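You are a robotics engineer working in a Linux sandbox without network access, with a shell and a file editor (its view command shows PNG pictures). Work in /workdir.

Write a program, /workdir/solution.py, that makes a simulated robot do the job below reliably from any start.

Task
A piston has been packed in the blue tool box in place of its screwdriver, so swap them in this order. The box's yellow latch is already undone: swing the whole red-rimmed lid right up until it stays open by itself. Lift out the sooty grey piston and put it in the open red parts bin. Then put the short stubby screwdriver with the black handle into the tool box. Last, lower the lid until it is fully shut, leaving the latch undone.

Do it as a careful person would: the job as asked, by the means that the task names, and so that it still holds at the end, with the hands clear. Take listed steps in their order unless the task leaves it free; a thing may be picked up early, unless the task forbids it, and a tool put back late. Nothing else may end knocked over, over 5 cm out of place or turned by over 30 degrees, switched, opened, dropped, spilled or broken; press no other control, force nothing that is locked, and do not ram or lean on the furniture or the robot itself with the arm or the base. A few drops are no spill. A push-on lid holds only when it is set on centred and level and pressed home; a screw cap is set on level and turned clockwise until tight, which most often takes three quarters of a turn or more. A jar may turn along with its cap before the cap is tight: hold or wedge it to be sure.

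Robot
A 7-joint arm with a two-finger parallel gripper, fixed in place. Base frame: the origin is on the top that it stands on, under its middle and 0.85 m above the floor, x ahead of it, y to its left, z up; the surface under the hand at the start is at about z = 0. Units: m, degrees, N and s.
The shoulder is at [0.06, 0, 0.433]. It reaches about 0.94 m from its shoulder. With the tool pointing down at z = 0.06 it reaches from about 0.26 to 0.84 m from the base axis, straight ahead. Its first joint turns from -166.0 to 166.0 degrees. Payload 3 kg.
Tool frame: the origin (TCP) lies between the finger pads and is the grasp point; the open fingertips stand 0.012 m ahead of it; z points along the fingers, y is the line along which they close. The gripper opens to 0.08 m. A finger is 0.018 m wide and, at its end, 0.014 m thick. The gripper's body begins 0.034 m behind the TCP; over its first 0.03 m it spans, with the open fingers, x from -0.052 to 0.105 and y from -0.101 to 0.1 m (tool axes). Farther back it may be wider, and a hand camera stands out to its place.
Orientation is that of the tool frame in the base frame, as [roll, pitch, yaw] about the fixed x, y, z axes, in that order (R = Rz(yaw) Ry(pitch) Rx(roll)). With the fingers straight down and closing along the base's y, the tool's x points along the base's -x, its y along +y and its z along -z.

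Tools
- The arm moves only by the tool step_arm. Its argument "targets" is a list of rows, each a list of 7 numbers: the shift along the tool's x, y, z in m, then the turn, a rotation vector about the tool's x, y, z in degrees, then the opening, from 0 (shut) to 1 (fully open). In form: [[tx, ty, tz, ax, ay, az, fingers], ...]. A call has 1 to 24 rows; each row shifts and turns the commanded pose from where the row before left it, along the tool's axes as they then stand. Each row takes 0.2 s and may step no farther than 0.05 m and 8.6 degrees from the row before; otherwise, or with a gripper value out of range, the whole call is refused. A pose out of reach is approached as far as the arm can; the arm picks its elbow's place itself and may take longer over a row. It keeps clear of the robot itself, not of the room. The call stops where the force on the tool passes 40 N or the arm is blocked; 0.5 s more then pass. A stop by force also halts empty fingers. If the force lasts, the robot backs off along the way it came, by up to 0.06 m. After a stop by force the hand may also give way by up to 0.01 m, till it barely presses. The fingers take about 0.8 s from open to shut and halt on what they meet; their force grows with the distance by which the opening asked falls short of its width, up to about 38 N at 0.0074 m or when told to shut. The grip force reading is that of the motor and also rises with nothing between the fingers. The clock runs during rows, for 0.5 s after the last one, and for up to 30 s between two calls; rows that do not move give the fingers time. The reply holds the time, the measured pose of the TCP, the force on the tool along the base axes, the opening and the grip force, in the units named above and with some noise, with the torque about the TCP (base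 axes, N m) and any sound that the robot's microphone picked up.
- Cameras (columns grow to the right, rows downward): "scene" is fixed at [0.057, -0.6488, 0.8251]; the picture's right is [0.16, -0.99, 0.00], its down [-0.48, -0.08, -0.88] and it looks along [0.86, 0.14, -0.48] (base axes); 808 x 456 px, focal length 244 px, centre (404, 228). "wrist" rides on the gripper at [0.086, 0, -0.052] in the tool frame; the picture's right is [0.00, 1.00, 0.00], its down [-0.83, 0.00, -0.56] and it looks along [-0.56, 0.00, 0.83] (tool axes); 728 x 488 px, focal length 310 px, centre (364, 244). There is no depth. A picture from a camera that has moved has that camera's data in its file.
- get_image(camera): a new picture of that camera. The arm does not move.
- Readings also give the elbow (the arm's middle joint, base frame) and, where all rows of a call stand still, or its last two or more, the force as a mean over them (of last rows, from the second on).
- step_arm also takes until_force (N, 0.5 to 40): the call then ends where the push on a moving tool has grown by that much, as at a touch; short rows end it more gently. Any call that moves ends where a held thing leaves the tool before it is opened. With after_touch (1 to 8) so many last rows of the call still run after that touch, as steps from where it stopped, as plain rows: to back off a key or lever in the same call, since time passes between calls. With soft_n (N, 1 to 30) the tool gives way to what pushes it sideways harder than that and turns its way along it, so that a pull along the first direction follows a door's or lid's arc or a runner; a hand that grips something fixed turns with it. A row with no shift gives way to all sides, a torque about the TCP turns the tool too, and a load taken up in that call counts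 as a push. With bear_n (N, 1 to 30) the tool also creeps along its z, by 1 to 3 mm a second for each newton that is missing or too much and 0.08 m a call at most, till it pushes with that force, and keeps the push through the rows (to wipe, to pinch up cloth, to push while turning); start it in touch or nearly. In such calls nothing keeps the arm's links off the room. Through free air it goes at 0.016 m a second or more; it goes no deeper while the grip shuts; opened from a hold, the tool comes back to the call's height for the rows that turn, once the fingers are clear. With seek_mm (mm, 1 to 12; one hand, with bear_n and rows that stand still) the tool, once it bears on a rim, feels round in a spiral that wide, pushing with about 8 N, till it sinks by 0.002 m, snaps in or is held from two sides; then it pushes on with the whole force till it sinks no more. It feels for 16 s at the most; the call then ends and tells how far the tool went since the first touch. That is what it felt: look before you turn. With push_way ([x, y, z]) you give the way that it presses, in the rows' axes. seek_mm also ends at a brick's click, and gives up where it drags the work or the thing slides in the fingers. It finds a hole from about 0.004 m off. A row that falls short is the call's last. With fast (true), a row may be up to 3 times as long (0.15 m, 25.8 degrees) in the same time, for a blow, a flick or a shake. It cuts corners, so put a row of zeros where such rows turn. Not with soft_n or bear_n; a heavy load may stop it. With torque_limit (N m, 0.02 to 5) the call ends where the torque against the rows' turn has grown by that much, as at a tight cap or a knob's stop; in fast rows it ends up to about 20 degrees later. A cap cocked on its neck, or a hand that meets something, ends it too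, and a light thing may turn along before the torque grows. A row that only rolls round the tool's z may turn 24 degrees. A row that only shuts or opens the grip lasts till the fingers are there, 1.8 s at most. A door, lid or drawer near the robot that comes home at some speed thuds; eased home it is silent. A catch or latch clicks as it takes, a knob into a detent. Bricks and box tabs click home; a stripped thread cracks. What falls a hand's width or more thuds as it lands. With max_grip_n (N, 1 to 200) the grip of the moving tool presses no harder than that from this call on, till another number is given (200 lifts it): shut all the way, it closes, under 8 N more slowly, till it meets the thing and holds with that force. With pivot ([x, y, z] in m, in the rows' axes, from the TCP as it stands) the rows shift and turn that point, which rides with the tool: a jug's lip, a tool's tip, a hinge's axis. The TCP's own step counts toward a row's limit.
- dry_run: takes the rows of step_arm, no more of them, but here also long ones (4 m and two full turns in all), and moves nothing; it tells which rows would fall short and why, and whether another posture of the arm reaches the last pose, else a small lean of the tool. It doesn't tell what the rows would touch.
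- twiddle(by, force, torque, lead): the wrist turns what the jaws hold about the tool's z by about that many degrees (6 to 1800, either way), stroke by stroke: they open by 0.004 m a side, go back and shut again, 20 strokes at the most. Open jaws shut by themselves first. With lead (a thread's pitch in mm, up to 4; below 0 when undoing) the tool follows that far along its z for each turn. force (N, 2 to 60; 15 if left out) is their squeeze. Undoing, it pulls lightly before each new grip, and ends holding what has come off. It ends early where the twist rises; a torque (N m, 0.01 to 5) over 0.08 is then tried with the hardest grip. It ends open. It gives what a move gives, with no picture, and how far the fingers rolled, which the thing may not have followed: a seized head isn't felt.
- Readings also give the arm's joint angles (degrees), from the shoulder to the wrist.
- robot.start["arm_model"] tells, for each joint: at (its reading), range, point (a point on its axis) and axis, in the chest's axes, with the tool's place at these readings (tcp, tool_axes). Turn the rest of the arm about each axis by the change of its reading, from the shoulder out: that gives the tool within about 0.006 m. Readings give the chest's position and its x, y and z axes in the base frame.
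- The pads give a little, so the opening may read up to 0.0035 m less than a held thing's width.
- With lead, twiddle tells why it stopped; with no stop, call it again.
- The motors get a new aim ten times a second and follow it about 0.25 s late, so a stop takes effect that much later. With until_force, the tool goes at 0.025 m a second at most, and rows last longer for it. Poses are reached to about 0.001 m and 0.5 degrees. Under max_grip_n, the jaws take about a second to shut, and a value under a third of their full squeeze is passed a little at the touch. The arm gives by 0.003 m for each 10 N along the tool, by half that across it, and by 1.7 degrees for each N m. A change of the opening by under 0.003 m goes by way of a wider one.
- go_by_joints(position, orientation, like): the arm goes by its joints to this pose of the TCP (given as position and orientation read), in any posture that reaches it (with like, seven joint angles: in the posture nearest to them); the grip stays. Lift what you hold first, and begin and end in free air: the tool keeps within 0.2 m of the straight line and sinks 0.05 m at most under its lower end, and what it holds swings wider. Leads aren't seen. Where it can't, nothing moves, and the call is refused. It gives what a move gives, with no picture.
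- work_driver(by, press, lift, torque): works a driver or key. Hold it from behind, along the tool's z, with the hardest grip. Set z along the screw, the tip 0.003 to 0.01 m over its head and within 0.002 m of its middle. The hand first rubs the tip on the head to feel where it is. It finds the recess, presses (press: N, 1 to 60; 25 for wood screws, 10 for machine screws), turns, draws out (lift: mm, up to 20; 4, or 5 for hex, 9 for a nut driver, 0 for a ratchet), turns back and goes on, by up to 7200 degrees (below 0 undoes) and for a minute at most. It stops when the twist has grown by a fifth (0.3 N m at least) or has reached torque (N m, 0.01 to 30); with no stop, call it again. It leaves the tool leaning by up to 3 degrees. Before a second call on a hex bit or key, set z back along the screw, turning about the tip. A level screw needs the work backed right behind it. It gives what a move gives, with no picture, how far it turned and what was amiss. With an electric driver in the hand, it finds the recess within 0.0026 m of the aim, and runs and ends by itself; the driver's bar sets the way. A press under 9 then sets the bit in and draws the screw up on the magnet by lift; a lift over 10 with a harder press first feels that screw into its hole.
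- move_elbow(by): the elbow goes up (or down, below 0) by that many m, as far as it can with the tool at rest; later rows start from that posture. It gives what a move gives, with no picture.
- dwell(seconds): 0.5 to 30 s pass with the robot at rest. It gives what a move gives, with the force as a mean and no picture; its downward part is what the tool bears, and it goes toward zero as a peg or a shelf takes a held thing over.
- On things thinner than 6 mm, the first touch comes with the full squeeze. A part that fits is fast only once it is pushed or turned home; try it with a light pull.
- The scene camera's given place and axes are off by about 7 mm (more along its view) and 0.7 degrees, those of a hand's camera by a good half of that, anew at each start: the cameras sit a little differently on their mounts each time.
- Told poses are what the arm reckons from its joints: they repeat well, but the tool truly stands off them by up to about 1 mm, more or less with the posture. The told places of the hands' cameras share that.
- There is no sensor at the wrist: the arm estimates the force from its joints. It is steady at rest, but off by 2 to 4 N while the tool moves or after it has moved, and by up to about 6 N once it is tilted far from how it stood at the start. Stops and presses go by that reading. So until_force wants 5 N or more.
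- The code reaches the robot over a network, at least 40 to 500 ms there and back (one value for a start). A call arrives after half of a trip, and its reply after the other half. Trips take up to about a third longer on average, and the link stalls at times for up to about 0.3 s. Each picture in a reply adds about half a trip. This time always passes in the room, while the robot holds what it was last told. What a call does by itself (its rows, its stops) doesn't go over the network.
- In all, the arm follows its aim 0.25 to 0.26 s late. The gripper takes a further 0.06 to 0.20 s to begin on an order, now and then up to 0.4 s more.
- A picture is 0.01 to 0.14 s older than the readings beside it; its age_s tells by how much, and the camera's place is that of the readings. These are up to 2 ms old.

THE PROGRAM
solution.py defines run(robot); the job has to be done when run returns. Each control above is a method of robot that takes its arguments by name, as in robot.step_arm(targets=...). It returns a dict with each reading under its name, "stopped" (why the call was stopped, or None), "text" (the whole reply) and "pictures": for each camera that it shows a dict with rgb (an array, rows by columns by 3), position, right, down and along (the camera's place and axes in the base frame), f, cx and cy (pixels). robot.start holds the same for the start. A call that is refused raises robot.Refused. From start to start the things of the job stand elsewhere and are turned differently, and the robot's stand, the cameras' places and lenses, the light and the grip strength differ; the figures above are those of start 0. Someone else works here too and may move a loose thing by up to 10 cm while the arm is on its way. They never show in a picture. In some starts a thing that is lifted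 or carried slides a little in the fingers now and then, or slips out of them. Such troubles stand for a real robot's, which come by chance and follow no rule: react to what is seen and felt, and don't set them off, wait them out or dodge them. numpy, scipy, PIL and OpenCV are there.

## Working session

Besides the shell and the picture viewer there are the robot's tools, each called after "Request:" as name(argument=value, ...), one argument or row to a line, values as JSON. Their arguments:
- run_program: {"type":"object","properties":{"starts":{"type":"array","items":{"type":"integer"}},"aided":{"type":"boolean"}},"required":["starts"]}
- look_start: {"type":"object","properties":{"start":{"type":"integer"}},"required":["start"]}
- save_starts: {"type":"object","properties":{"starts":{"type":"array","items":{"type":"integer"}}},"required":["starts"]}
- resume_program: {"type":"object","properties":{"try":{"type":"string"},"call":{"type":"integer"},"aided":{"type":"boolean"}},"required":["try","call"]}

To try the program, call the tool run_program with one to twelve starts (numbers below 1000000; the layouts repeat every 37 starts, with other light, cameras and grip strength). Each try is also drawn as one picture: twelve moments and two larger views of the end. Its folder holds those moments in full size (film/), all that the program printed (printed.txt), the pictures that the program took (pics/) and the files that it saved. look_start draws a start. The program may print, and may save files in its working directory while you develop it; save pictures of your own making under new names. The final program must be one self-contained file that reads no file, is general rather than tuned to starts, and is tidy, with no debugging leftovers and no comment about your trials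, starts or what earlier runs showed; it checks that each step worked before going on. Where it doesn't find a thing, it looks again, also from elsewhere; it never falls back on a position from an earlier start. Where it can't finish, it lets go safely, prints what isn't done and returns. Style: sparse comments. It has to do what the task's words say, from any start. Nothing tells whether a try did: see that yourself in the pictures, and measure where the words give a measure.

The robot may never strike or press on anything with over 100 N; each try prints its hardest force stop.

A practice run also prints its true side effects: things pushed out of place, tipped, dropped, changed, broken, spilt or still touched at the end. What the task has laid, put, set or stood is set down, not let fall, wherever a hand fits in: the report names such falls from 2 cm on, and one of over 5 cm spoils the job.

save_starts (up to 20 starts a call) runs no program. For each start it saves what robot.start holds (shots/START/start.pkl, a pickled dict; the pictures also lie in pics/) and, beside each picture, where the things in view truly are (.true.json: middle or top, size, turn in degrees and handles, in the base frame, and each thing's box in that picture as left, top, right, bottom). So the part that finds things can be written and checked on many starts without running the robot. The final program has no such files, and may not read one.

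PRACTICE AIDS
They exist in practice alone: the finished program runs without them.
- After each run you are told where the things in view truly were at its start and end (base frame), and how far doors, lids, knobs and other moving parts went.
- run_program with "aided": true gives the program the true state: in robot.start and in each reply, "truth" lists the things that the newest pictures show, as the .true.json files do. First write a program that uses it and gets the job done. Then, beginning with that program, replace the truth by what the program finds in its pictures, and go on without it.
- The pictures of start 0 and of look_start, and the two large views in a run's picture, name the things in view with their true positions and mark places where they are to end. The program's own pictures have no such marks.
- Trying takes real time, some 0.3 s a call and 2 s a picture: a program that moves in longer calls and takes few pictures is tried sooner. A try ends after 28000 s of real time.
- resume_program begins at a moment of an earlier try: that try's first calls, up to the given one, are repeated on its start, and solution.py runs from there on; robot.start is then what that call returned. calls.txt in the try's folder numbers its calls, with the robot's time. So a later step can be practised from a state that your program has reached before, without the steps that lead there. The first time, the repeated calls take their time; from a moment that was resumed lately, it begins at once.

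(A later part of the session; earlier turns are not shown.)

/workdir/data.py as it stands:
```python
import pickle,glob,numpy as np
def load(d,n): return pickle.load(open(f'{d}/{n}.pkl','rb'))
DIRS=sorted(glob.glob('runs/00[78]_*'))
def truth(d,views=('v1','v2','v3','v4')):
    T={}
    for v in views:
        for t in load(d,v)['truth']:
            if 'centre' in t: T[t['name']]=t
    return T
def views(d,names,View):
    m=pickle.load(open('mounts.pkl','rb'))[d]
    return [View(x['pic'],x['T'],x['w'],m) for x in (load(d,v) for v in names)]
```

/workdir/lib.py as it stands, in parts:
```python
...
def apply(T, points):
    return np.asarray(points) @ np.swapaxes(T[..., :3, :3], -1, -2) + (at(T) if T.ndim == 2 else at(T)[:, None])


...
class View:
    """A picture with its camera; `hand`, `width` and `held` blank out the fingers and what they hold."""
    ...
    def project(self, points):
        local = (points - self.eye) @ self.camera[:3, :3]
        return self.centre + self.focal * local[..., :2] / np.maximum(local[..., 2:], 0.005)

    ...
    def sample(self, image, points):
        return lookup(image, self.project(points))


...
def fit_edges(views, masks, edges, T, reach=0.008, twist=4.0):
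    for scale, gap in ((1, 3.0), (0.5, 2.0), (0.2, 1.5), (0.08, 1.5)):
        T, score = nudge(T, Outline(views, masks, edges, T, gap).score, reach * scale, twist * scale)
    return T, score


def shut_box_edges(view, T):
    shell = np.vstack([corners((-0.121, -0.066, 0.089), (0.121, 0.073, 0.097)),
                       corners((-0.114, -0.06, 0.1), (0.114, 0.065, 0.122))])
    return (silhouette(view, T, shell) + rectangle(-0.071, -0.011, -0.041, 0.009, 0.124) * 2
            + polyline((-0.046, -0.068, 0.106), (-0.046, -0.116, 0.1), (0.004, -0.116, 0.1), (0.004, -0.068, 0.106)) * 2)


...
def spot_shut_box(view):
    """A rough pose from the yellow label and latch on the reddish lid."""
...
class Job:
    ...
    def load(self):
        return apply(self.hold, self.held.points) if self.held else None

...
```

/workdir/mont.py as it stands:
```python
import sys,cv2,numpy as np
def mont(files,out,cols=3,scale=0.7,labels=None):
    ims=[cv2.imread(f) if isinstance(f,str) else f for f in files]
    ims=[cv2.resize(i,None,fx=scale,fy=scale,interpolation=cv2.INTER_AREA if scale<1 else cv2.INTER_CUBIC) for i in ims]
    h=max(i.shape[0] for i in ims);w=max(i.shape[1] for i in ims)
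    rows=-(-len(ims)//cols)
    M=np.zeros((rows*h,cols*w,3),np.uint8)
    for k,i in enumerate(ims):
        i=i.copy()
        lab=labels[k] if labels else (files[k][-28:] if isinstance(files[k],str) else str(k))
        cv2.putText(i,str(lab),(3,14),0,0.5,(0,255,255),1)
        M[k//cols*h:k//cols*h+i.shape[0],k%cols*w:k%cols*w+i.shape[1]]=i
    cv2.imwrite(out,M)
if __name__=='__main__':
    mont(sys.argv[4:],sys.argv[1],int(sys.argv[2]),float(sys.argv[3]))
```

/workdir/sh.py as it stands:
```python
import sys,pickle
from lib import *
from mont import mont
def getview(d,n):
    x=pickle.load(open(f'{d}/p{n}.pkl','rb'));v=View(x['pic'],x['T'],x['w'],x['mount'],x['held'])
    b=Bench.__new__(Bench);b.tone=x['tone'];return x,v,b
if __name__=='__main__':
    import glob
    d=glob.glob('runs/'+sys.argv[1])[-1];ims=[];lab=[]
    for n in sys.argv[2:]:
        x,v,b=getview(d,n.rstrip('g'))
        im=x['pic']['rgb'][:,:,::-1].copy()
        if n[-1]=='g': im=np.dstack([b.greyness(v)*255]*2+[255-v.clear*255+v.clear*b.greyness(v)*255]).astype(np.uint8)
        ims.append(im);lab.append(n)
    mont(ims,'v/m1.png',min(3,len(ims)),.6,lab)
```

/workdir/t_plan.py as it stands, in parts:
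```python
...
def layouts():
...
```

```bash
cd /workdir && cat src/b_arm.py dev_tail.py mk.sh mkfinal.py; cat runs/040_start213/printed.txt; cat runs/040_start215/printed.txt; ls runs/040_start213 shots | head -80
```

```text
class Arm:
    """Turns absolute tool poses into the robot's relative rows."""

    def __init__(self, robot):
        self.robot = robot
        self.read(robot.start)
        self.aim = self.pose
        self.fingers = 0.0 if robot.start["grip_force"] > 3 else min(1.0, self.width / FULL_OPENING)

    def read(self, reply):
        self.reply = reply
        self.pose = pose(reply["position"], Rotation.from_euler("xyz", reply["orientation"], degrees=True).as_matrix())
        self.width = reply["grip_width"]
        self.force = np.array(reply["wrist_force"])
        self.joints = np.array(reply["joint angles"])

    def follow(self, poses, step=0.04, spin=8.0, **options):
        """Go through the poses; False if the arm stopped or fell short."""
        rows, ends, last = [], [], self.aim
        for goal in poses:
            shift, twist = at(goal) - at(last), rotvec(last[:3, :3].T @ goal[:3, :3])
            count = int(max(1, np.ceil(norm(shift) / step), np.ceil(norm(twist) / spin)))
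            for _ in range(count):
                rows.append([*(shift / count @ last[:3, :3]).tolist(), *(twist / count).tolist(), float(self.fingers)])
                last = pose(at(last) + shift / count, last[:3, :3] @ turn(twist / count))
                ends.append(last)
        for first in range(0, len(rows), 24):
            self.read(self.robot.step_arm(targets=rows[first:first + 24], **options))
            self.aim = ends[first:first + 24][-1]
            miss = inv(self.aim) @ self.pose
            if (self.reply["stopped"] or "out of reach" in self.reply["text"]
                    or norm(at(miss)) > 0.012 or norm(rotvec(miss[:3, :3])) > 5):
                LOG('STOP', self.reply["text"], *at(miss))
                self.aim = self.pose
                return False
        return True

    def move(self, goal, **options):
        return self.follow([goal], **options)

    def grip(self, opening, **options):
        self.fingers = float(np.clip(opening / FULL_OPENING, 0, 1))
        self.follow([self.aim, self.aim], **options)

    def sweep(self, goal, step):
        """Poses on a straight way to the goal, spinning the way that the last joint allows."""
        (yaw0, lean0), (yaw1, lean1) = yaw_and_lean(self.aim), yaw_and_lean(goal)
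        bearing0, bearing1 = heading(at(self.aim) - SHOULDER), heading(at(goal) - SHOULDER)
        near0, near1 = bearing0 - self.joints[6], bearing1 - Posture(goal).joints[0, 6]
        yaw0, yaw1 = near0 + wrap(yaw0 - near0), near1 + wrap(yaw1 - near1)
        shift = at(goal) - at(self.aim)
        t = np.linspace(0, 1, int(max(norm(shift) / step, (abs(yaw1 - yaw0) + norm(lean1 - lean0)) / 7.9)) + 2)
        return pose(at(self.aim) + np.outer(t, shift),
                    hand_axes(yaw0 + t * (yaw1 - yaw0), lean0 + np.outer(t, lean1 - lean0)))

    def swivel(self):
        """How far the elbow is swung about the line from the shoulder to the wrist."""
        wrist = apply(self.pose, WRIST_OFFSET * turn(-self.joints[6] * Z) @ X - HAND_LENGTH * Z)
        line = unit(wrist - SHOULDER)
        return angle_about(line, np.cross(Z, line), np.cross(self.reply["elbow"] - SHOULDER, line))

    def set_elbow(self, swivel=0.0):
        """Swings the elbow in short steps, so that the tool stays where it is."""
        if abs(swivel - self.swivel()) < 4:
            return
        path = Posture(np.repeat([self.aim], 200, 0), np.linspace(self.swivel(), swivel, 200)).joints
        run = np.cumsum(np.abs(np.diff(path, axis=0, prepend=[self.joints])).max(1))
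        angles = Rotation.from_matrix(self.aim[:3, :3]).as_euler("xyz", degrees=True).tolist()
        for joints in path[np.searchsorted(run, np.linspace(0, run[-1], int(run[-1] / 28) + 2)[1:])]:
            if np.abs(joints - self.joints).max() > 100:
                LOG('ELBOWFLIP')
                return
            try:
                self.read(self.robot.go_by_joints(position=at(self.aim).tolist(), orientation=angles, like=joints.tolist()))
            except self.robot.Refused:
                LOG('elbow refused')
                return
            LOG('elbow', swivel, self.swivel())
            if self.reply["stopped"]:
                self.aim = self.pose
                raise Setback("the arm was stopped")




import pickle as _pk
_N = [0, None]
def LOG(*a):
    with open('log.txt', 'a') as f:
        t = _N[1].arm.reply['clock'] if _N[1] else 0
        print('%.0f' % t, *[('%.4f' % x if abs(x) < 1 else '%.1f' % x) if isinstance(x, (float, np.floating)) else x for x in a], file=f)
def SAVE(job, view, reply):
    _N[0] += 1; _N[1] = job
    LOG('look', _N[0], *at(view.hand), yaw_and_lean(view.hand)[0])
    _pk.dump(dict(pic=reply['pictures']['wrist'], truth=reply.get('truth'), T=view.hand, w=view.width, mount=job.mount, held=view.held, box=job.box, bin=job.bin, lid=job.lid, tone=job.bench and job.bench.tone), open('p%d.pkl' % _N[0], 'wb'))
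    for t in reply.get('truth') or []:
        if t['name'] in ('stubby screwdriver', 'piston') or 'piston' in t['name']:
            LOG('   truth', t['name'], t.get('handles', [t['centre']])[0], t['yaw'], t['tilt'])

DROP = None
sh mklib.sh
cat src/a_geom.py src/a2_shapes.py src/[b-z]_*.py dev_tail.py > solution.py
import glob,re,ast,sys
parts=['src/a_geom.py','src/a2_shapes.py']+sorted(glob.glob('src/[b-z]_*.py'))
s=''.join(open(p).read() for p in parts)
s=re.sub(r'^ *(LOG|SAVE)\(.*\n','',s,flags=re.M).rstrip()+'\n'
s=re.sub(r'\n{4,}','\n\n\n',s)
t=ast.parse(s)
for f in ast.walk(t):
    if isinstance(f,ast.FunctionDef):
        st={n.id for n in ast.walk(f) if isinstance(n,ast.Name) and isinstance(n.ctx,ast.Store)}|{a.arg for a in f.args.args}
        ld={n.id for n in ast.walk(f) if isinstance(n,ast.Name) and isinstance(n.ctx,ast.Load)}
        if st-ld-{'_','self'}: print('unused in',f.name,st-ld-{'_','self'})
for name in set(re.findall(r'^ *(?:def|class) (\w+)',s,flags=re.M))|set(re.findall(r'\b[A-Z][A-Z_]+\b',s))|set(re.findall(r'self\.(\w+)',s)):
    if len(re.findall(r'\b'+name+r'\b',s))<2: print('once:',name)
print('lines',s.count('\n'),'longest',max(map(len,s.split('\n'))))
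open(sys.argv[1] if sys.argv[1:] else 'solution.py','w').write(s)
Stopped because the tool box was not found. Not done: open the lid; put the piston into the parts bin; put the screwdriver into the tool box; shut the lid.
Stopped because the arm was stopped. Not done: open the lid; put the piston into the parts bin; put the screwdriver into the tool box; shut the lid.
runs/040_start213:
calls.txt
film
film.png
log.txt
p1.pkl
p2.pkl
p3.pkl
p4.pkl
p5.pkl
p6.pkl
p7.pkl
pics
printed.txt
solution.py

shots:
0
1
10
11
12
13
14
15
16
17
18
19
2
20
21
22
23
24
25
26
27
28
29
3
30
31
32
33
34
35
36
4
5
6
7
8
9
```

```bash
cd /workdir && cat runs/040_start213/log.txt runs/040_start215/log.txt; cat > t_shut.py <<'E'
import sys
from sh import *
ims=[];lab=[]
for d,n in (('runs/040_start213',1),('runs/040_start215',3),('runs/040_start211',1),('runs/040_start216',1)):
    x,v,b=getview(d,n)
    G,m=spot_shut_box(v)
    T,s=fit_edges([v],[v.clear],shut_box_edges,G,0.012,6)
    im=x['pic']['rgb'][:,:,::-1].copy()
    for P,c in ((G,(255,0,0)),(T,(0,160,0))):
        for a,b_ in shut_box_edges(v,P):
            p=v.project(apply(P,np.array([a,b_],float))).round().astype(int)
            cv2.line(im,tuple(p[0].tolist()),tuple(p[1].tolist()),c,1)
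    ims.append(im);lab.append(f'{d[-3:]} {m:.2f} {s:.2f}')
mont(ims,'v/m1.png',2,1,lab)
E
python t_shut.py
```

```text
0 guess 0.5570 -0.0160 0.0000 0.8153
0 elbow 0.0000 -15.3
0 elbow 0.0000 0.1397
0 elbow 0.0000 -0.1090
8 look 1 0.5570 -0.0160 0.3199 -1.6
8 shut 0.6093 0.2696
10 look 2 0.4198 -0.0003 0.3600 -0.0956
10 guess 0.5150 0.0260 0.0000 0.5942
12 look 3 0.5151 0.0263 0.3190 2.9
12 shut 0.5275 0.3391
18 elbow 0.0000 0.2511
18 look 4 0.2967 -0.2974 0.3597 -45.0
18 guess 0.4170 -0.1000 0.0000 0.5274
20 look 5 0.4172 -0.0995 0.3200 -13.7
20 shut 0.6209 0.3581
26 elbow 0.0000 -9.4
28 elbow 0.0000 -0.6399
28 look 6 0.2969 0.2970 0.3595 45.0
28 guess 0.4940 0.2710 0.0000 0.5277
30 look 7 0.4939 0.2711 0.3190 28.8
30 shut 0.5984 0.2807
0 guess 0.3470 -0.0020 0.0000 0.6446
2 look 1 0.3469 -0.0017 0.3203 -0.2417
2 shut 0.6378 0.2685
4 look 2 0.4203 0.0005 0.3610 -0.2000
4 guess 0.4660 -0.3380 0.0000 0.6211
9 elbow 0.0000 -0.4230
9 look 3 0.4658 -0.3385 0.3195 -36.0
9 shut 0.4996 0.2754
12 look 4 0.2966 -0.2969 0.3600 -45.1
12 guess 0.5360 -0.2120 0.0000 0.5012
15 look 5 0.5360 -0.2118 0.3200 -21.7
15 shut 0.6103 0.3262
20 STOP clock: 20.4
position: [0.3272, 0.2286, 0.3538]
orientation: [177.9, -5.6, -144.5]
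wrist_force: [1.0, 0.5, -0.6]
wrist_torque: [0.09, 0.11, 0.18]
grip_width: 0.08
grip_force: 0.0
joint angles: [5.4, -30.5, 34.4, 155.1, 22.1, 58.7, -13.1]
elbow: [-0.046, 0.037, 0.7402]
joints allow a turn about the tool's z of: [140.0, -260.0]
the wrist leant on something, up to 41 N
chest position: [-0.0, 0.0001, 0.4329]
chest axes: [[1.0, 0.0001, 0.0], [-0.0001, 1.0, 0.0001], [0.0, -0.0001, 1.0]]
hardest press of base, trunk or arm so far: 37 N
stops so far: 1
stopped in row 22: the arm was blocked (hand on something outside); the commanded pose is now the measured one 0.0263 -0.0697 0.0085
```

View /workdir/v/m1.png

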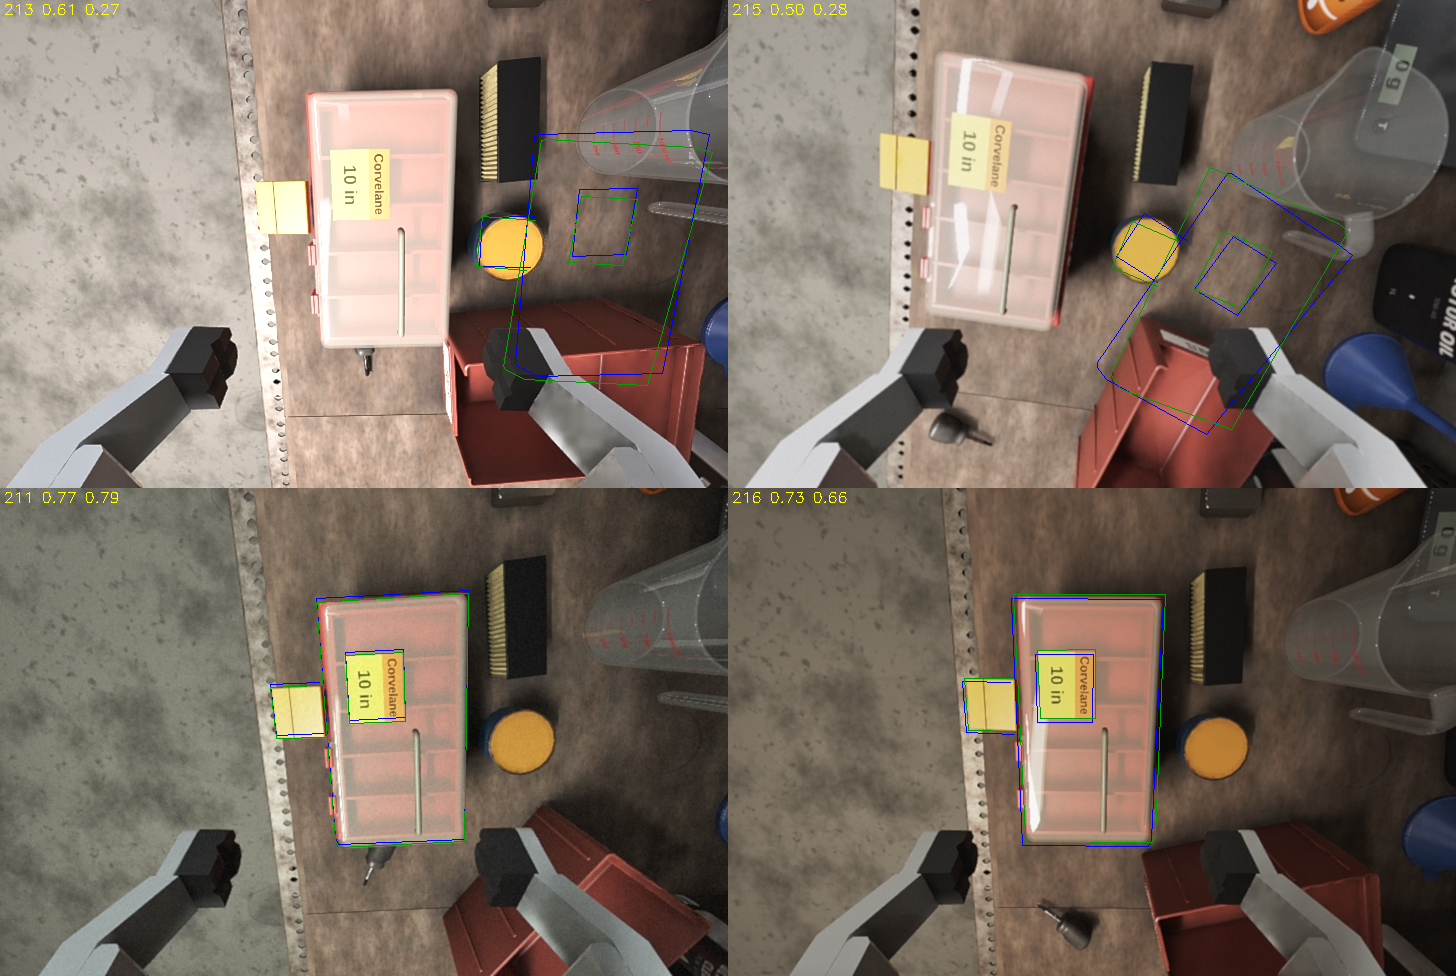

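Request:
save_starts(
  starts=[213,215,1000,1001,1002,1003,1004,1005,1006,1007,1008,1009,1010,1011,1012,1013,1014,1015,1016,1017],
)

```text
shots/213: start.pkl, pics/000_scene.true.json, pics/000_wrist.true.json
shots/215: start.pkl, pics/000_scene.true.json, pics/000_wrist.true.json
shots/1000: start.pkl, pics/000_scene.true.json, pics/000_wrist.true.json
shots/1001: start.pkl, pics/000_scene.true.json, pics/000_wrist.true.json
shots/1002: start.pkl, pics/000_scene.true.json, pics/000_wrist.true.json
shots/1003: start.pkl, pics/000_scene.true.json, pics/000_wrist.true.json
shots/1004: start.pkl, pics/000_scene.true.json, pics/000_wrist.true.json
shots/1005: start.pkl, pics/000_scene.true.json, pics/000_wrist.true.json
shots/1006: start.pkl, pics/000_scene.true.json, pics/000_wrist.true.json
shots/1007: start.pkl, pics/000_scene.true.json, pics/000_wrist.true.json
shots/1008: start.pkl, pics/000_scene.true.json, pics/000_wrist.true.json
shots/1009: start.pkl, pics/000_scene.true.json, pics/000_wrist.true.json
shots/1010: start.pkl, pics/000_scene.true.json, pics/000_wrist.true.json
shots/1011: start.pkl, pics/000_scene.true.json, pics/000_wrist.true.json
shots/1012: start.pkl, pics/000_scene.true.json, pics/000_wrist.true.json
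shots/1013: start.pkl, pics/000_scene.true.json, pics/000_wrist.true.json
shots/1014: start.pkl, pics/000_scene.true.json, pics/000_wrist.true.json
shots/1015: start.pkl, pics/000_scene.true.json, pics/000_wrist.true.json
shots/1016: start.pkl, pics/000_scene.true.json, pics/000_wrist.true.json
shots/1017: start.pkl, pics/000_scene.true.json, pics/000_wrist.true.json
```

```bash
cd /workdir && cat t_start.py; ls shots/0 shots/0/pics; cat shots/0/pics/*scene.true.json | head -c 1500; ls runs | wc -l; ls runs/*/p1.pkl | wc -l; cat src/a_geom.py | sed -n 1,75p
```

```text
from lib import *
import pickle
from t_plan import layouts
for s,(B,N,S) in layouts().items():
    d=pickle.load(open(f'shots/{s}/start.pkl','rb'))
    T=pose(d["position"], Rotation.from_euler("xyz", d["orientation"], degrees=True).as_matrix())
    g=[spot_shut_box(v) for v in (View(d['pictures']['scene']),View(d['pictures']['wrist'],T))]
    print(s,*['%.2f/%.0f'%(m,norm(at(G)-at(B))*1000) for G,m in g],end=' | ')
shots/0:
pics
start.pkl

shots/0/pics:
000_scene.json
000_scene.png
000_scene.true.json
000_wrist.json
000_wrist.png
000_wrist.true.json
{"time_s": 0.0, "things": [{"name": "tool box lid", "centre": [0.45, 0.004, 0.096], "handles": [[0.54, -0.063, 0.094]], "moves": "turns", "axis": [-1.0, 0.0, 0.0], "pivot": [0.45, 0.073, 0.089], "now": -0.0, "shut_open": [0.0, 100.0], "box": [168, 314, 266, 392]}, {"name": "parts bin", "top": [0.749, 0.263, 0.004], "size": [0.136, 0.221], "yaw": -87.0}, {"name": "stubby screwdriver", "centre": [0.865, 0.122, 0.017], "size": [0.095, 0.036, 0.033], "yaw": 158.0, "tilt": 0, "foot_top_z": [0.0, 0.033], "handles": [[0.889, 0.112, 0.016]], "box": [266, 270, 284, 285]}, {"name": "lid", "centre": [0.49, 0.51, 0.216], "size": [0.04, 0.04, 0.022], "yaw": 10.0, "tilt":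 0, "foot_top_z": [0.205, 0.227], "box": [78, 287, 99, 299]}, {"name": "measuring jug", "centre": [0.37, 0.3, 0.073], "size": [0.173, 0.12, 0.145], "yaw": 20.0, "tilt": 0, "foot_top_z": [0.0, 0.145], "handles": [[0.446, 0.327, 0.08]], "box": [74, 327, 152, 395]}, {"name": "motor oil bottle", "centre": [0.49, 0.51, 0.112], "size": [0.117, 0.058, 0.223], "yaw": 10.0, "tilt": 0, "foot_top_z": [0.0, 0.223], "box": [77, 293, 141, 347]}, {"name": "degreaser bottle", "centre": [0.17, 0.3, 0.112], "size": [0.099, 0.052, 0.225], "yaw": 20.0, "tilt": 0, "foot_top_z": [0.0, 0.225], "box": [17, 413, 73, 456]}]}133
101
"""Swap the piston in the tool box for the stubby screwdriver."""
import collections
import copy
import functools
import itertools

import cv2
import numpy as np
from scipy.optimize import least_squares
from scipy.spatial.transform import Rotation
from scipy.special import softmax

X, Y, Z = np.eye(3)
DOWN = np.diag([-1.0, 1.0, -1.0])
FULL_OPENING = 0.08


class Failed(Exception):
    """The job cannot be finished."""


class Setback(Exception):
    """A move did not go as planned; look and try again."""


# ---------------------------------------------------------------- geometry

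def norm(v):
    return np.linalg.norm(v, axis=-1)


def unit(v):
    v = np.asarray(v, float)
    return v / np.maximum(norm(v), 1e-9)[..., None]


def dot(a, b):
    return (a * b).sum(-1)


def wrap(degrees):
    return (degrees + 180) % 360 - 180


def heading(v):
    return np.degrees(np.arctan2(v[..., 1], v[..., 0]))


def angle_about(axis, a, b):
    return np.degrees(np.arctan2(dot(np.cross(a, b), axis), dot(a, b)))


def turn(rotvec):
    return Rotation.from_rotvec(np.radians(rotvec)).as_matrix()


def rotvec(matrix):
    return np.degrees(Rotation.from_matrix(matrix).as_rotvec())


def pose(place=(0, 0, 0), axes=np.eye(3)):
    place, axes = np.asarray(place, float), np.asarray(axes, float)
    T = np.zeros(np.broadcast_shapes(place.shape[:-1], axes.shape[:-2]) + (4, 4))
    T[..., :3, :3], T[..., :3, 3], T[..., 3, 3] = axes, place, 1
    return T


def flat(x, y, yaw, z=0.0):
    c, s = np.cos(np.radians(yaw)), np.sin(np.radians(yaw))
    return np.array([[c, -s, 0, x], [s, c, 0, y], [0, 0, 1, z], [0, 0, 0, 1.0]])


def at(T):
    return T[..., :3, 3]
```

Request:
save_starts(
  starts=[1018,1019,1020,1021,1022,1023,1024,1025,1026,1027,1028,1029,1030,1031,1032,1033,1034,1035,1036,1037],
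)

```text
shots/1018: start.pkl, pics/000_scene.true.json, pics/000_wrist.true.json
shots/1019: start.pkl, pics/000_scene.true.json, pics/000_wrist.true.json
shots/1020: start.pkl, pics/000_scene.true.json, pics/000_wrist.true.json
shots/1021: start.pkl, pics/000_scene.true.json, pics/000_wrist.true.json
shots/1022: start.pkl, pics/000_scene.true.json, pics/000_wrist.true.json
shots/1023: start.pkl, pics/000_scene.true.json, pics/000_wrist.true.json
shots/1024: start.pkl, pics/000_scene.true.json, pics/000_wrist.true.json
shots/1025: start.pkl, pics/000_scene.true.json, pics/000_wrist.true.json
shots/1026: start.pkl, pics/000_scene.true.json, pics/000_wrist.true.json
shots/1027: start.pkl, pics/000_scene.true.json, pics/000_wrist.true.json
shots/1028: start.pkl, pics/000_scene.true.json, pics/000_wrist.true.json
shots/1029: start.pkl, pics/000_scene.true.json, pics/000_wrist.true.json
shots/1030: start.pkl, pics/000_scene.true.json, pics/000_wrist.true.json
shots/1031: start.pkl, pics/000_scene.true.json, pics/000_wrist.true.json
shots/1032: start.pkl, pics/000_scene.true.json, pics/000_wrist.true.json
shots/1033: start.pkl, pics/000_scene.true.json, pics/000_wrist.true.json
shots/1034: start.pkl, pics/000_scene.true.json, pics/000_wrist.true.json
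shots/1035: start.pkl, pics/000_scene.true.json, pics/000_wrist.true.json
shots/1036: start.pkl, pics/000_scene.true.json, pics/000_wrist.true.json
shots/1037: start.pkl, pics/000_scene.true.json, pics/000_wrist.true.json
```

Request:
save_starts(
  starts=[1038,1039,1040,1041,1042,1043,1044,1045,1046,1047,1048,1049,1050,1051,1052,1053,1054,1055,1056,1057],
)

```text
shots/1038: start.pkl, pics/000_scene.true.json, pics/000_wrist.true.json
shots/1039: start.pkl, pics/000_scene.true.json, pics/000_wrist.true.json
shots/1040: start.pkl, pics/000_scene.true.json, pics/000_wrist.true.json
shots/1041: start.pkl, pics/000_scene.true.json, pics/000_wrist.true.json
shots/1042: start.pkl, pics/000_scene.true.json, pics/000_wrist.true.json
shots/1043: start.pkl, pics/000_scene.true.json, pics/000_wrist.true.json
shots/1044: start.pkl, pics/000_scene.true.json, pics/000_wrist.true.json
shots/1045: start.pkl, pics/000_scene.true.json, pics/000_wrist.true.json
shots/1046: start.pkl, pics/000_scene.true.json, pics/000_wrist.true.json
shots/1047: start.pkl, pics/000_scene.true.json, pics/000_wrist.true.json
shots/1048: start.pkl, pics/000_scene.true.json, pics/000_wrist.true.json
shots/1049: start.pkl, pics/000_scene.true.json, pics/000_wrist.true.json
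shots/1050: start.pkl, pics/000_scene.true.json, pics/000_wrist.true.json
shots/1051: start.pkl, pics/000_scene.true.json, pics/000_wrist.true.json
shots/1052: start.pkl, pics/000_scene.true.json, pics/000_wrist.true.json
shots/1053: start.pkl, pics/000_scene.true.json, pics/000_wrist.true.json
shots/1054: start.pkl, pics/000_scene.true.json, pics/000_wrist.true.json
shots/1055: start.pkl, pics/000_scene.true.json, pics/000_wrist.true.json
shots/1056: start.pkl, pics/000_scene.true.json, pics/000_wrist.true.json
shots/1057: start.pkl, pics/000_scene.true.json, pics/000_wrist.true.json
```

Request:
save_starts(
  starts=[1058,1059,1060,1061,1062,1063,1064,1065,1066,1067,1068,1069,1070,1071,1072,1073,1074,1075,1076,1077],
)

```text
shots/1058: start.pkl, pics/000_scene.true.json, pics/000_wrist.true.json
shots/1059: start.pkl, pics/000_scene.true.json, pics/000_wrist.true.json
shots/1060: start.pkl, pics/000_scene.true.json, pics/000_wrist.true.json
shots/1061: start.pkl, pics/000_scene.true.json, pics/000_wrist.true.json
shots/1062: start.pkl, pics/000_scene.true.json, pics/000_wrist.true.json
shots/1063: start.pkl, pics/000_scene.true.json, pics/000_wrist.true.json
shots/1064: start.pkl, pics/000_scene.true.json, pics/000_wrist.true.json
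shots/1065: start.pkl, pics/000_scene.true.json, pics/000_wrist.true.json
shots/1066: start.pkl, pics/000_scene.true.json, pics/000_wrist.true.json
shots/1067: start.pkl, pics/000_scene.true.json, pics/000_wrist.true.json
shots/1068: start.pkl, pics/000_scene.true.json, pics/000_wrist.true.json
shots/1069: start.pkl, pics/000_scene.true.json, pics/000_wrist.true.json
shots/1070: start.pkl, pics/000_scene.true.json, pics/000_wrist.true.json
shots/1071: start.pkl, pics/000_scene.true.json, pics/000_wrist.true.json
shots/1072: start.pkl, pics/000_scene.true.json, pics/000_wrist.true.json
shots/1073: start.pkl, pics/000_scene.true.json, pics/000_wrist.true.json
shots/1074: start.pkl, pics/000_scene.true.json, pics/000_wrist.true.json
shots/1075: start.pkl, pics/000_scene.true.json, pics/000_wrist.true.json
shots/1076: start.pkl, pics/000_scene.true.json, pics/000_wrist.true.json
shots/1077: start.pkl, pics/000_scene.true.json, pics/000_wrist.true.json
```

Request:
save_starts(
  starts=[1078,1079,1080,1081,1082,1083,1084,1085,1086,1087,1088,1089,1090,1091,1092,1093,1094,1095,1096,1097],
)

```text
shots/1078: start.pkl, pics/000_scene.true.json, pics/000_wrist.true.json
shots/1079: start.pkl, pics/000_scene.true.json, pics/000_wrist.true.json
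shots/1080: start.pkl, pics/000_scene.true.json, pics/000_wrist.true.json
shots/1081: start.pkl, pics/000_scene.true.json, pics/000_wrist.true.json
shots/1082: start.pkl, pics/000_scene.true.json, pics/000_wrist.true.json
shots/1083: start.pkl, pics/000_scene.true.json, pics/000_wrist.true.json
shots/1084: start.pkl, pics/000_scene.true.json, pics/000_wrist.true.json
shots/1085: start.pkl, pics/000_scene.true.json, pics/000_wrist.true.json
shots/1086: start.pkl, pics/000_scene.true.json, pics/000_wrist.true.json
shots/1087: start.pkl, pics/000_scene.true.json, pics/000_wrist.true.json
shots/1088: start.pkl, pics/000_scene.true.json, pics/000_wrist.true.json
shots/1089: start.pkl, pics/000_scene.true.json, pics/000_wrist.true.json
shots/1090: start.pkl, pics/000_scene.true.json, pics/000_wrist.true.json
shots/1091: start.pkl, pics/000_scene.true.json, pics/000_wrist.true.json
shots/1092: start.pkl, pics/000_scene.true.json, pics/000_wrist.true.json
shots/1093: start.pkl, pics/000_scene.true.json, pics/000_wrist.true.json
shots/1094: start.pkl, pics/000_scene.true.json, pics/000_wrist.true.json
shots/1095: start.pkl, pics/000_scene.true.json, pics/000_wrist.true.json
shots/1096: start.pkl, pics/000_scene.true.json, pics/000_wrist.true.json
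shots/1097: start.pkl, pics/000_scene.true.json, pics/000_wrist.true.json
```

```bash
cd /workdir && sed -n 1,25p t_plan.py; cat mont.py; cat > t_light.py <<'E'
from lib import *
import pickle,glob
from mont import mont
R=[]
for p in glob.glob('shots/*/start.pkl'):
    d=pickle.load(open(p,'rb'));s=int(p.split('/')[1])
    w=d['pictures']['wrist']['rgb'].reshape(-1,3).mean(0);c=d['pictures']['scene']['rgb'].reshape(-1,3).mean(0)
    R.append((s,*w,*c))
R=np.array(R);np.set_printoptions(suppress=True,precision=2,linewidth=150)
for name,key in (('wrist bright',R[:,1:4].mean(1)),('wrist r/b',R[:,1]/R[:,3]),('wrist g',R[:,2]*2/(R[:,1]+R[:,3])),('scene bright',R[:,4:].mean(1)),('scene r/b',R[:,4]/R[:,6])):
    o=np.argsort(key);print(name,[(int(R[i,0]),round(key[i],2)) for i in [*o[:4],o[len(o)//2],*o[-5:]]])
o=np.argsort(R[:,4:].mean(1))
ims=[];lab=[]
for i in [*o[:3],*o[-3:]]:
    s=int(R[i,0]);ims.append(cv2.imread(f'shots/{s}/pics/000_scene.png'));lab.append(str(s))
mont(ims,'v/m1.png',2,.85,lab)
E
python t_light.py | sed 's/np.float64//g'
```

```text
from lib import *
import lib,time,json,sys,pickle,os
from data import *
lib.LOG=lambda *a:None
def layouts():
    L={}
    for s in range(37):
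        T={}
        for c in('scene','wrist'):
            for t in json.load(open(f'shots/{s}/pics/000_{c}.true.json'))['things']: T[t['name']]=t
        for d in DIRS:
            if int(d[-2:])%37==s: T.update(truth(d))
        l=T['tool box lid'];b=T.get('parts bin');sd=T.get('stubby screwdriver')
        B=flat(*l['centre'][:2],heading(-np.array(l['axis'])))@flat(0,-.004,0)
        L[s]=B,(flat(*b.get('top',b.get('centre'))[:2],b['yaw']) if b else None),(flat(*sd['handles'][0][:2],sd['yaw'],.0165) if sd else None)
    return L
def show(p,room,op,held=None):
    if p is None: return 'NONE'
    y,l=yaw_and_lean(p.pose);g=room.check(p.pose[None],p.swivel,op,held)[1][0]
    return 'c%.1f sw%.0f yaw%.0f lean(%.0f %.0f) gap%.0f'%(p.price,p.swivel,y,l[0],l[1],g.min()*1000)
if __name__=='__main__':
  for s,(B,N,S) in layouts().items():
    if sys.argv[2:] and str(s) not in sys.argv[2:]: continue
    cl=Clutter(at(B));cl.heights[:]=0;t=time.time()
    if sys.argv[1]=='sd' and S is not None:
import sys,cv2,numpy as np
def mont(files,out,cols=3,scale=0.7,labels=None):
    ims=[cv2.imread(f) if isinstance(f,str) else f for f in files]
    ims=[cv2.resize(i,None,fx=scale,fy=scale,interpolation=cv2.INTER_AREA if scale<1 else cv2.INTER_CUBIC) for i in ims]
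    h=max(i.shape[0] for i in ims);w=max(i.shape[1] for i in ims)
    rows=-(-len(ims)//cols)
    M=np.zeros((rows*h,cols*w,3),np.uint8)
    for k,i in enumerate(ims):
        i=i.copy()
        lab=labels[k] if labels else (files[k][-28:] if isinstance(files[k],str) else str(k))
        cv2.putText(i,str(lab),(3,14),0,0.5,(0,255,255),1)
        M[k//cols*h:k//cols*h+i.shape[0],k%cols*w:k%cols*w+i.shape[1]]=i
    cv2.imwrite(out,M)
if __name__=='__main__':
    mont(sys.argv[4:],sys.argv[1],int(sys.argv[2]),float(sys.argv[3]))
wrist bright [(1051, (70.48)), (28, (71.78)), (23, (73.95)), (1053, (74.19)), (1018, (93.12)), (1067, (116.14)), (213, (116.71)), (31, (117.2)), (1032, (117.44)), (1001, (124.19))]
wrist r/b [(1083, (0.95)), (1013, (1.05)), (1018, (1.07)), (1011, (1.07)), (1050, (1.24)), (5, (1.43)), (23, (1.43)), (1031, (1.43)), (1008, (1.49)), (17, (1.51))]
wrist g [(17, (0.96)), (1095, (0.96)), (26, (0.97)), (1076, (0.97)), (1056, (1.0)), (1039, (1.02)), (1083, (1.03)), (29, (1.03)), (1017, (1.03)), (1058, (1.03))]
scene bright [(35, (72.36)), (1000, (77.44)), (1003, (77.62)), (1013, (78.81)), (29, (98.7)), (1055, (117.35)), (1005, (117.68)), (1027, (120.35)), (213, (121.87)), (1037, (123.31))]
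scene r/b [(215, (0.84)), (1062, (1.0)), (1080, (1.0)), (3, (1.03)), (14, (1.17)), (1057, (1.32)), (9, (1.32)), (35, (1.35)), (23, (1.35)), (1002, (1.52))]
```

View /workdir/v/m1.png

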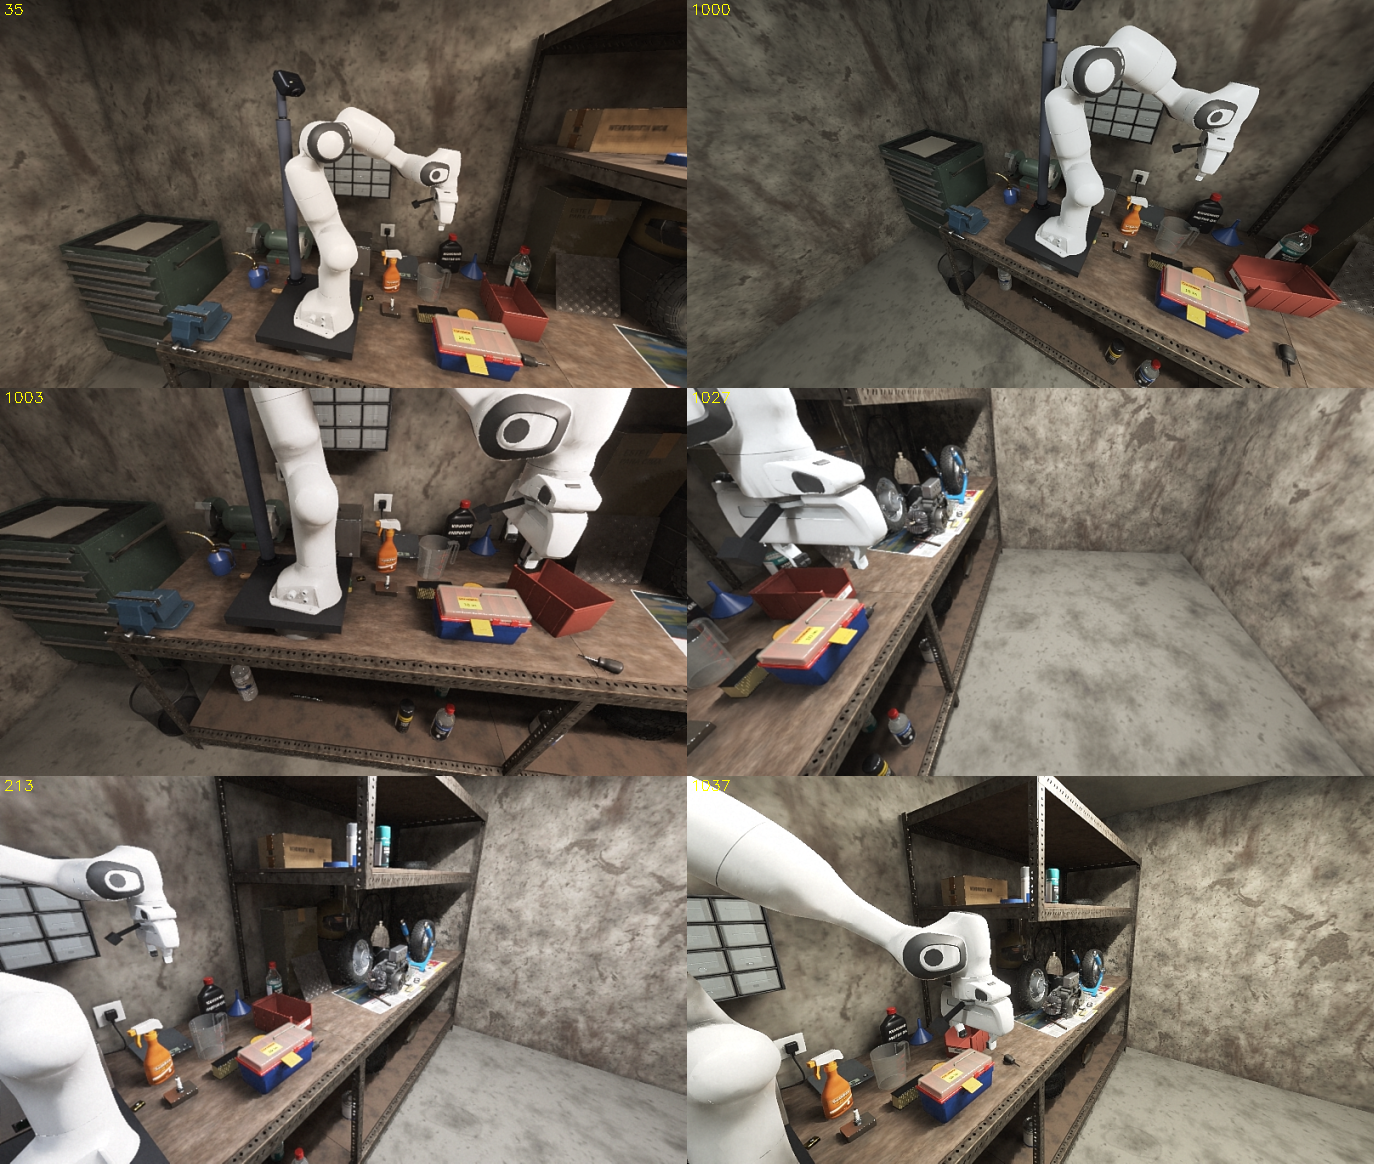

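```bash
cd /workdir && cat > t_spot.py <<'E'
import lib,sys,pickle,glob,json,re,time
from lib import *
from t_plan import layouts
L=layouts()
def aug(pic,gain,cast):
    p=dict(pic);lin=(pic['rgb']/255.)**2.2*gain*np.array(cast);p['rgb']=(np.clip(lin,0,1)**(1/2.2)*255).astype(np.uint8);return p
def scene_set():
    for p in sorted(glob.glob('shots/*/start.pkl')):
        s=int(p.split('/')[1]);d=pickle.load(open(p,'rb'))
        yield s,d['pictures']['scene'],None,L[s%37][0]
def wrist_set():
    for d in sorted(glob.glob('runs/0*')):
        s=int(re.findall(r'start(\d+)',d)[0])
        for n in (1,4) if s!=215 else (3,5):
            try:x=pickle.load(open(f'{d}/p{n}.pkl','rb'))
            except Exception: continue
            if not isinstance(x,dict) or 'lid' not in x or x['lid'] or x['box'] is not None: continue
            yield f'{d[5:]}/{n}',x['pic'],x['T'],L[s%37][0]
if __name__=='__main__':
    R={}
    for nm,S in (('scene',scene_set()),('wrist',wrist_set())):
        rows=[]
        for s,pic,T,B in S:
            v=View(pic,T)
            P=[np.array([(x,y,.124) for x in np.linspace(-.065,-.017,7) for y in np.linspace(-.036,-.012,5)]),
               np.array([(x,y,.102) for x in np.linspace(-.036,-.006,5) for y in np.linspace(-.108,-.08,5)]),
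               np.array([(x,y,.124) for x in np.linspace(0,.1,7) for y in np.linspace(-.04,.05,7)])]
            rows.append([np.median(v.sample(v.rgb,apply(B,p)),0) for p in P])
        rows=np.array(rows);lg=np.log(rows+6)
        print(nm,len(rows))
        for k,w in enumerate(('label','latch','lid')):
            f=lambda a:np.round(np.percentile(a,[0,3,10,50,90,97,100]),2)
            print(' ',w,'r-g',f(lg[:,k,0]-lg[:,k,1]),'g-b',f(lg[:,k,1]-lg[:,k,2]),'G',f(rows[:,k,1]).round())
E
python t_spot.py
```

```text
scene 137
  label r-g [-0.2  -0.02 -0.    0.04  0.13  0.18  0.26] g-b [0.06 0.15 0.21 0.45 0.63 0.69 0.82] G [144. 168. 190. 226. 252. 254. 255.]
  latch r-g [-0.16 -0.    0.02  0.07  0.13  0.16  0.6 ] g-b [-0.57  0.06  0.38  0.72  0.91  0.95  0.98] G [  0.  85. 195. 221. 241. 249. 255.]
  lid r-g [-0.09  0.09  0.11  0.16  0.23  0.25  0.28] g-b [-0.05  0.03  0.05  0.09  0.14  0.16  0.18] G [126. 136. 142. 173. 193. 205. 226.]
wrist 194
  label r-g [-0.02 -0.02 -0.    0.01  0.04  0.06  0.1 ] g-b [0.   0.   0.29 0.63 0.76 0.8  0.85] G [  0.   0. 203. 229. 254. 255. 255.]
  latch r-g [0.   0.   0.02 0.07 0.12 0.14 0.17] g-b [0.   0.   0.24 0.48 0.59 0.64 0.79] G [  0.   0. 189. 216. 245. 254. 255.]
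  lid r-g [0.   0.   0.13 0.2  0.27 0.3  0.39] g-b [0.   0.   0.05 0.1  0.14 0.16 0.19] G [  0.   0. 132. 157. 189. 200. 251.]
```

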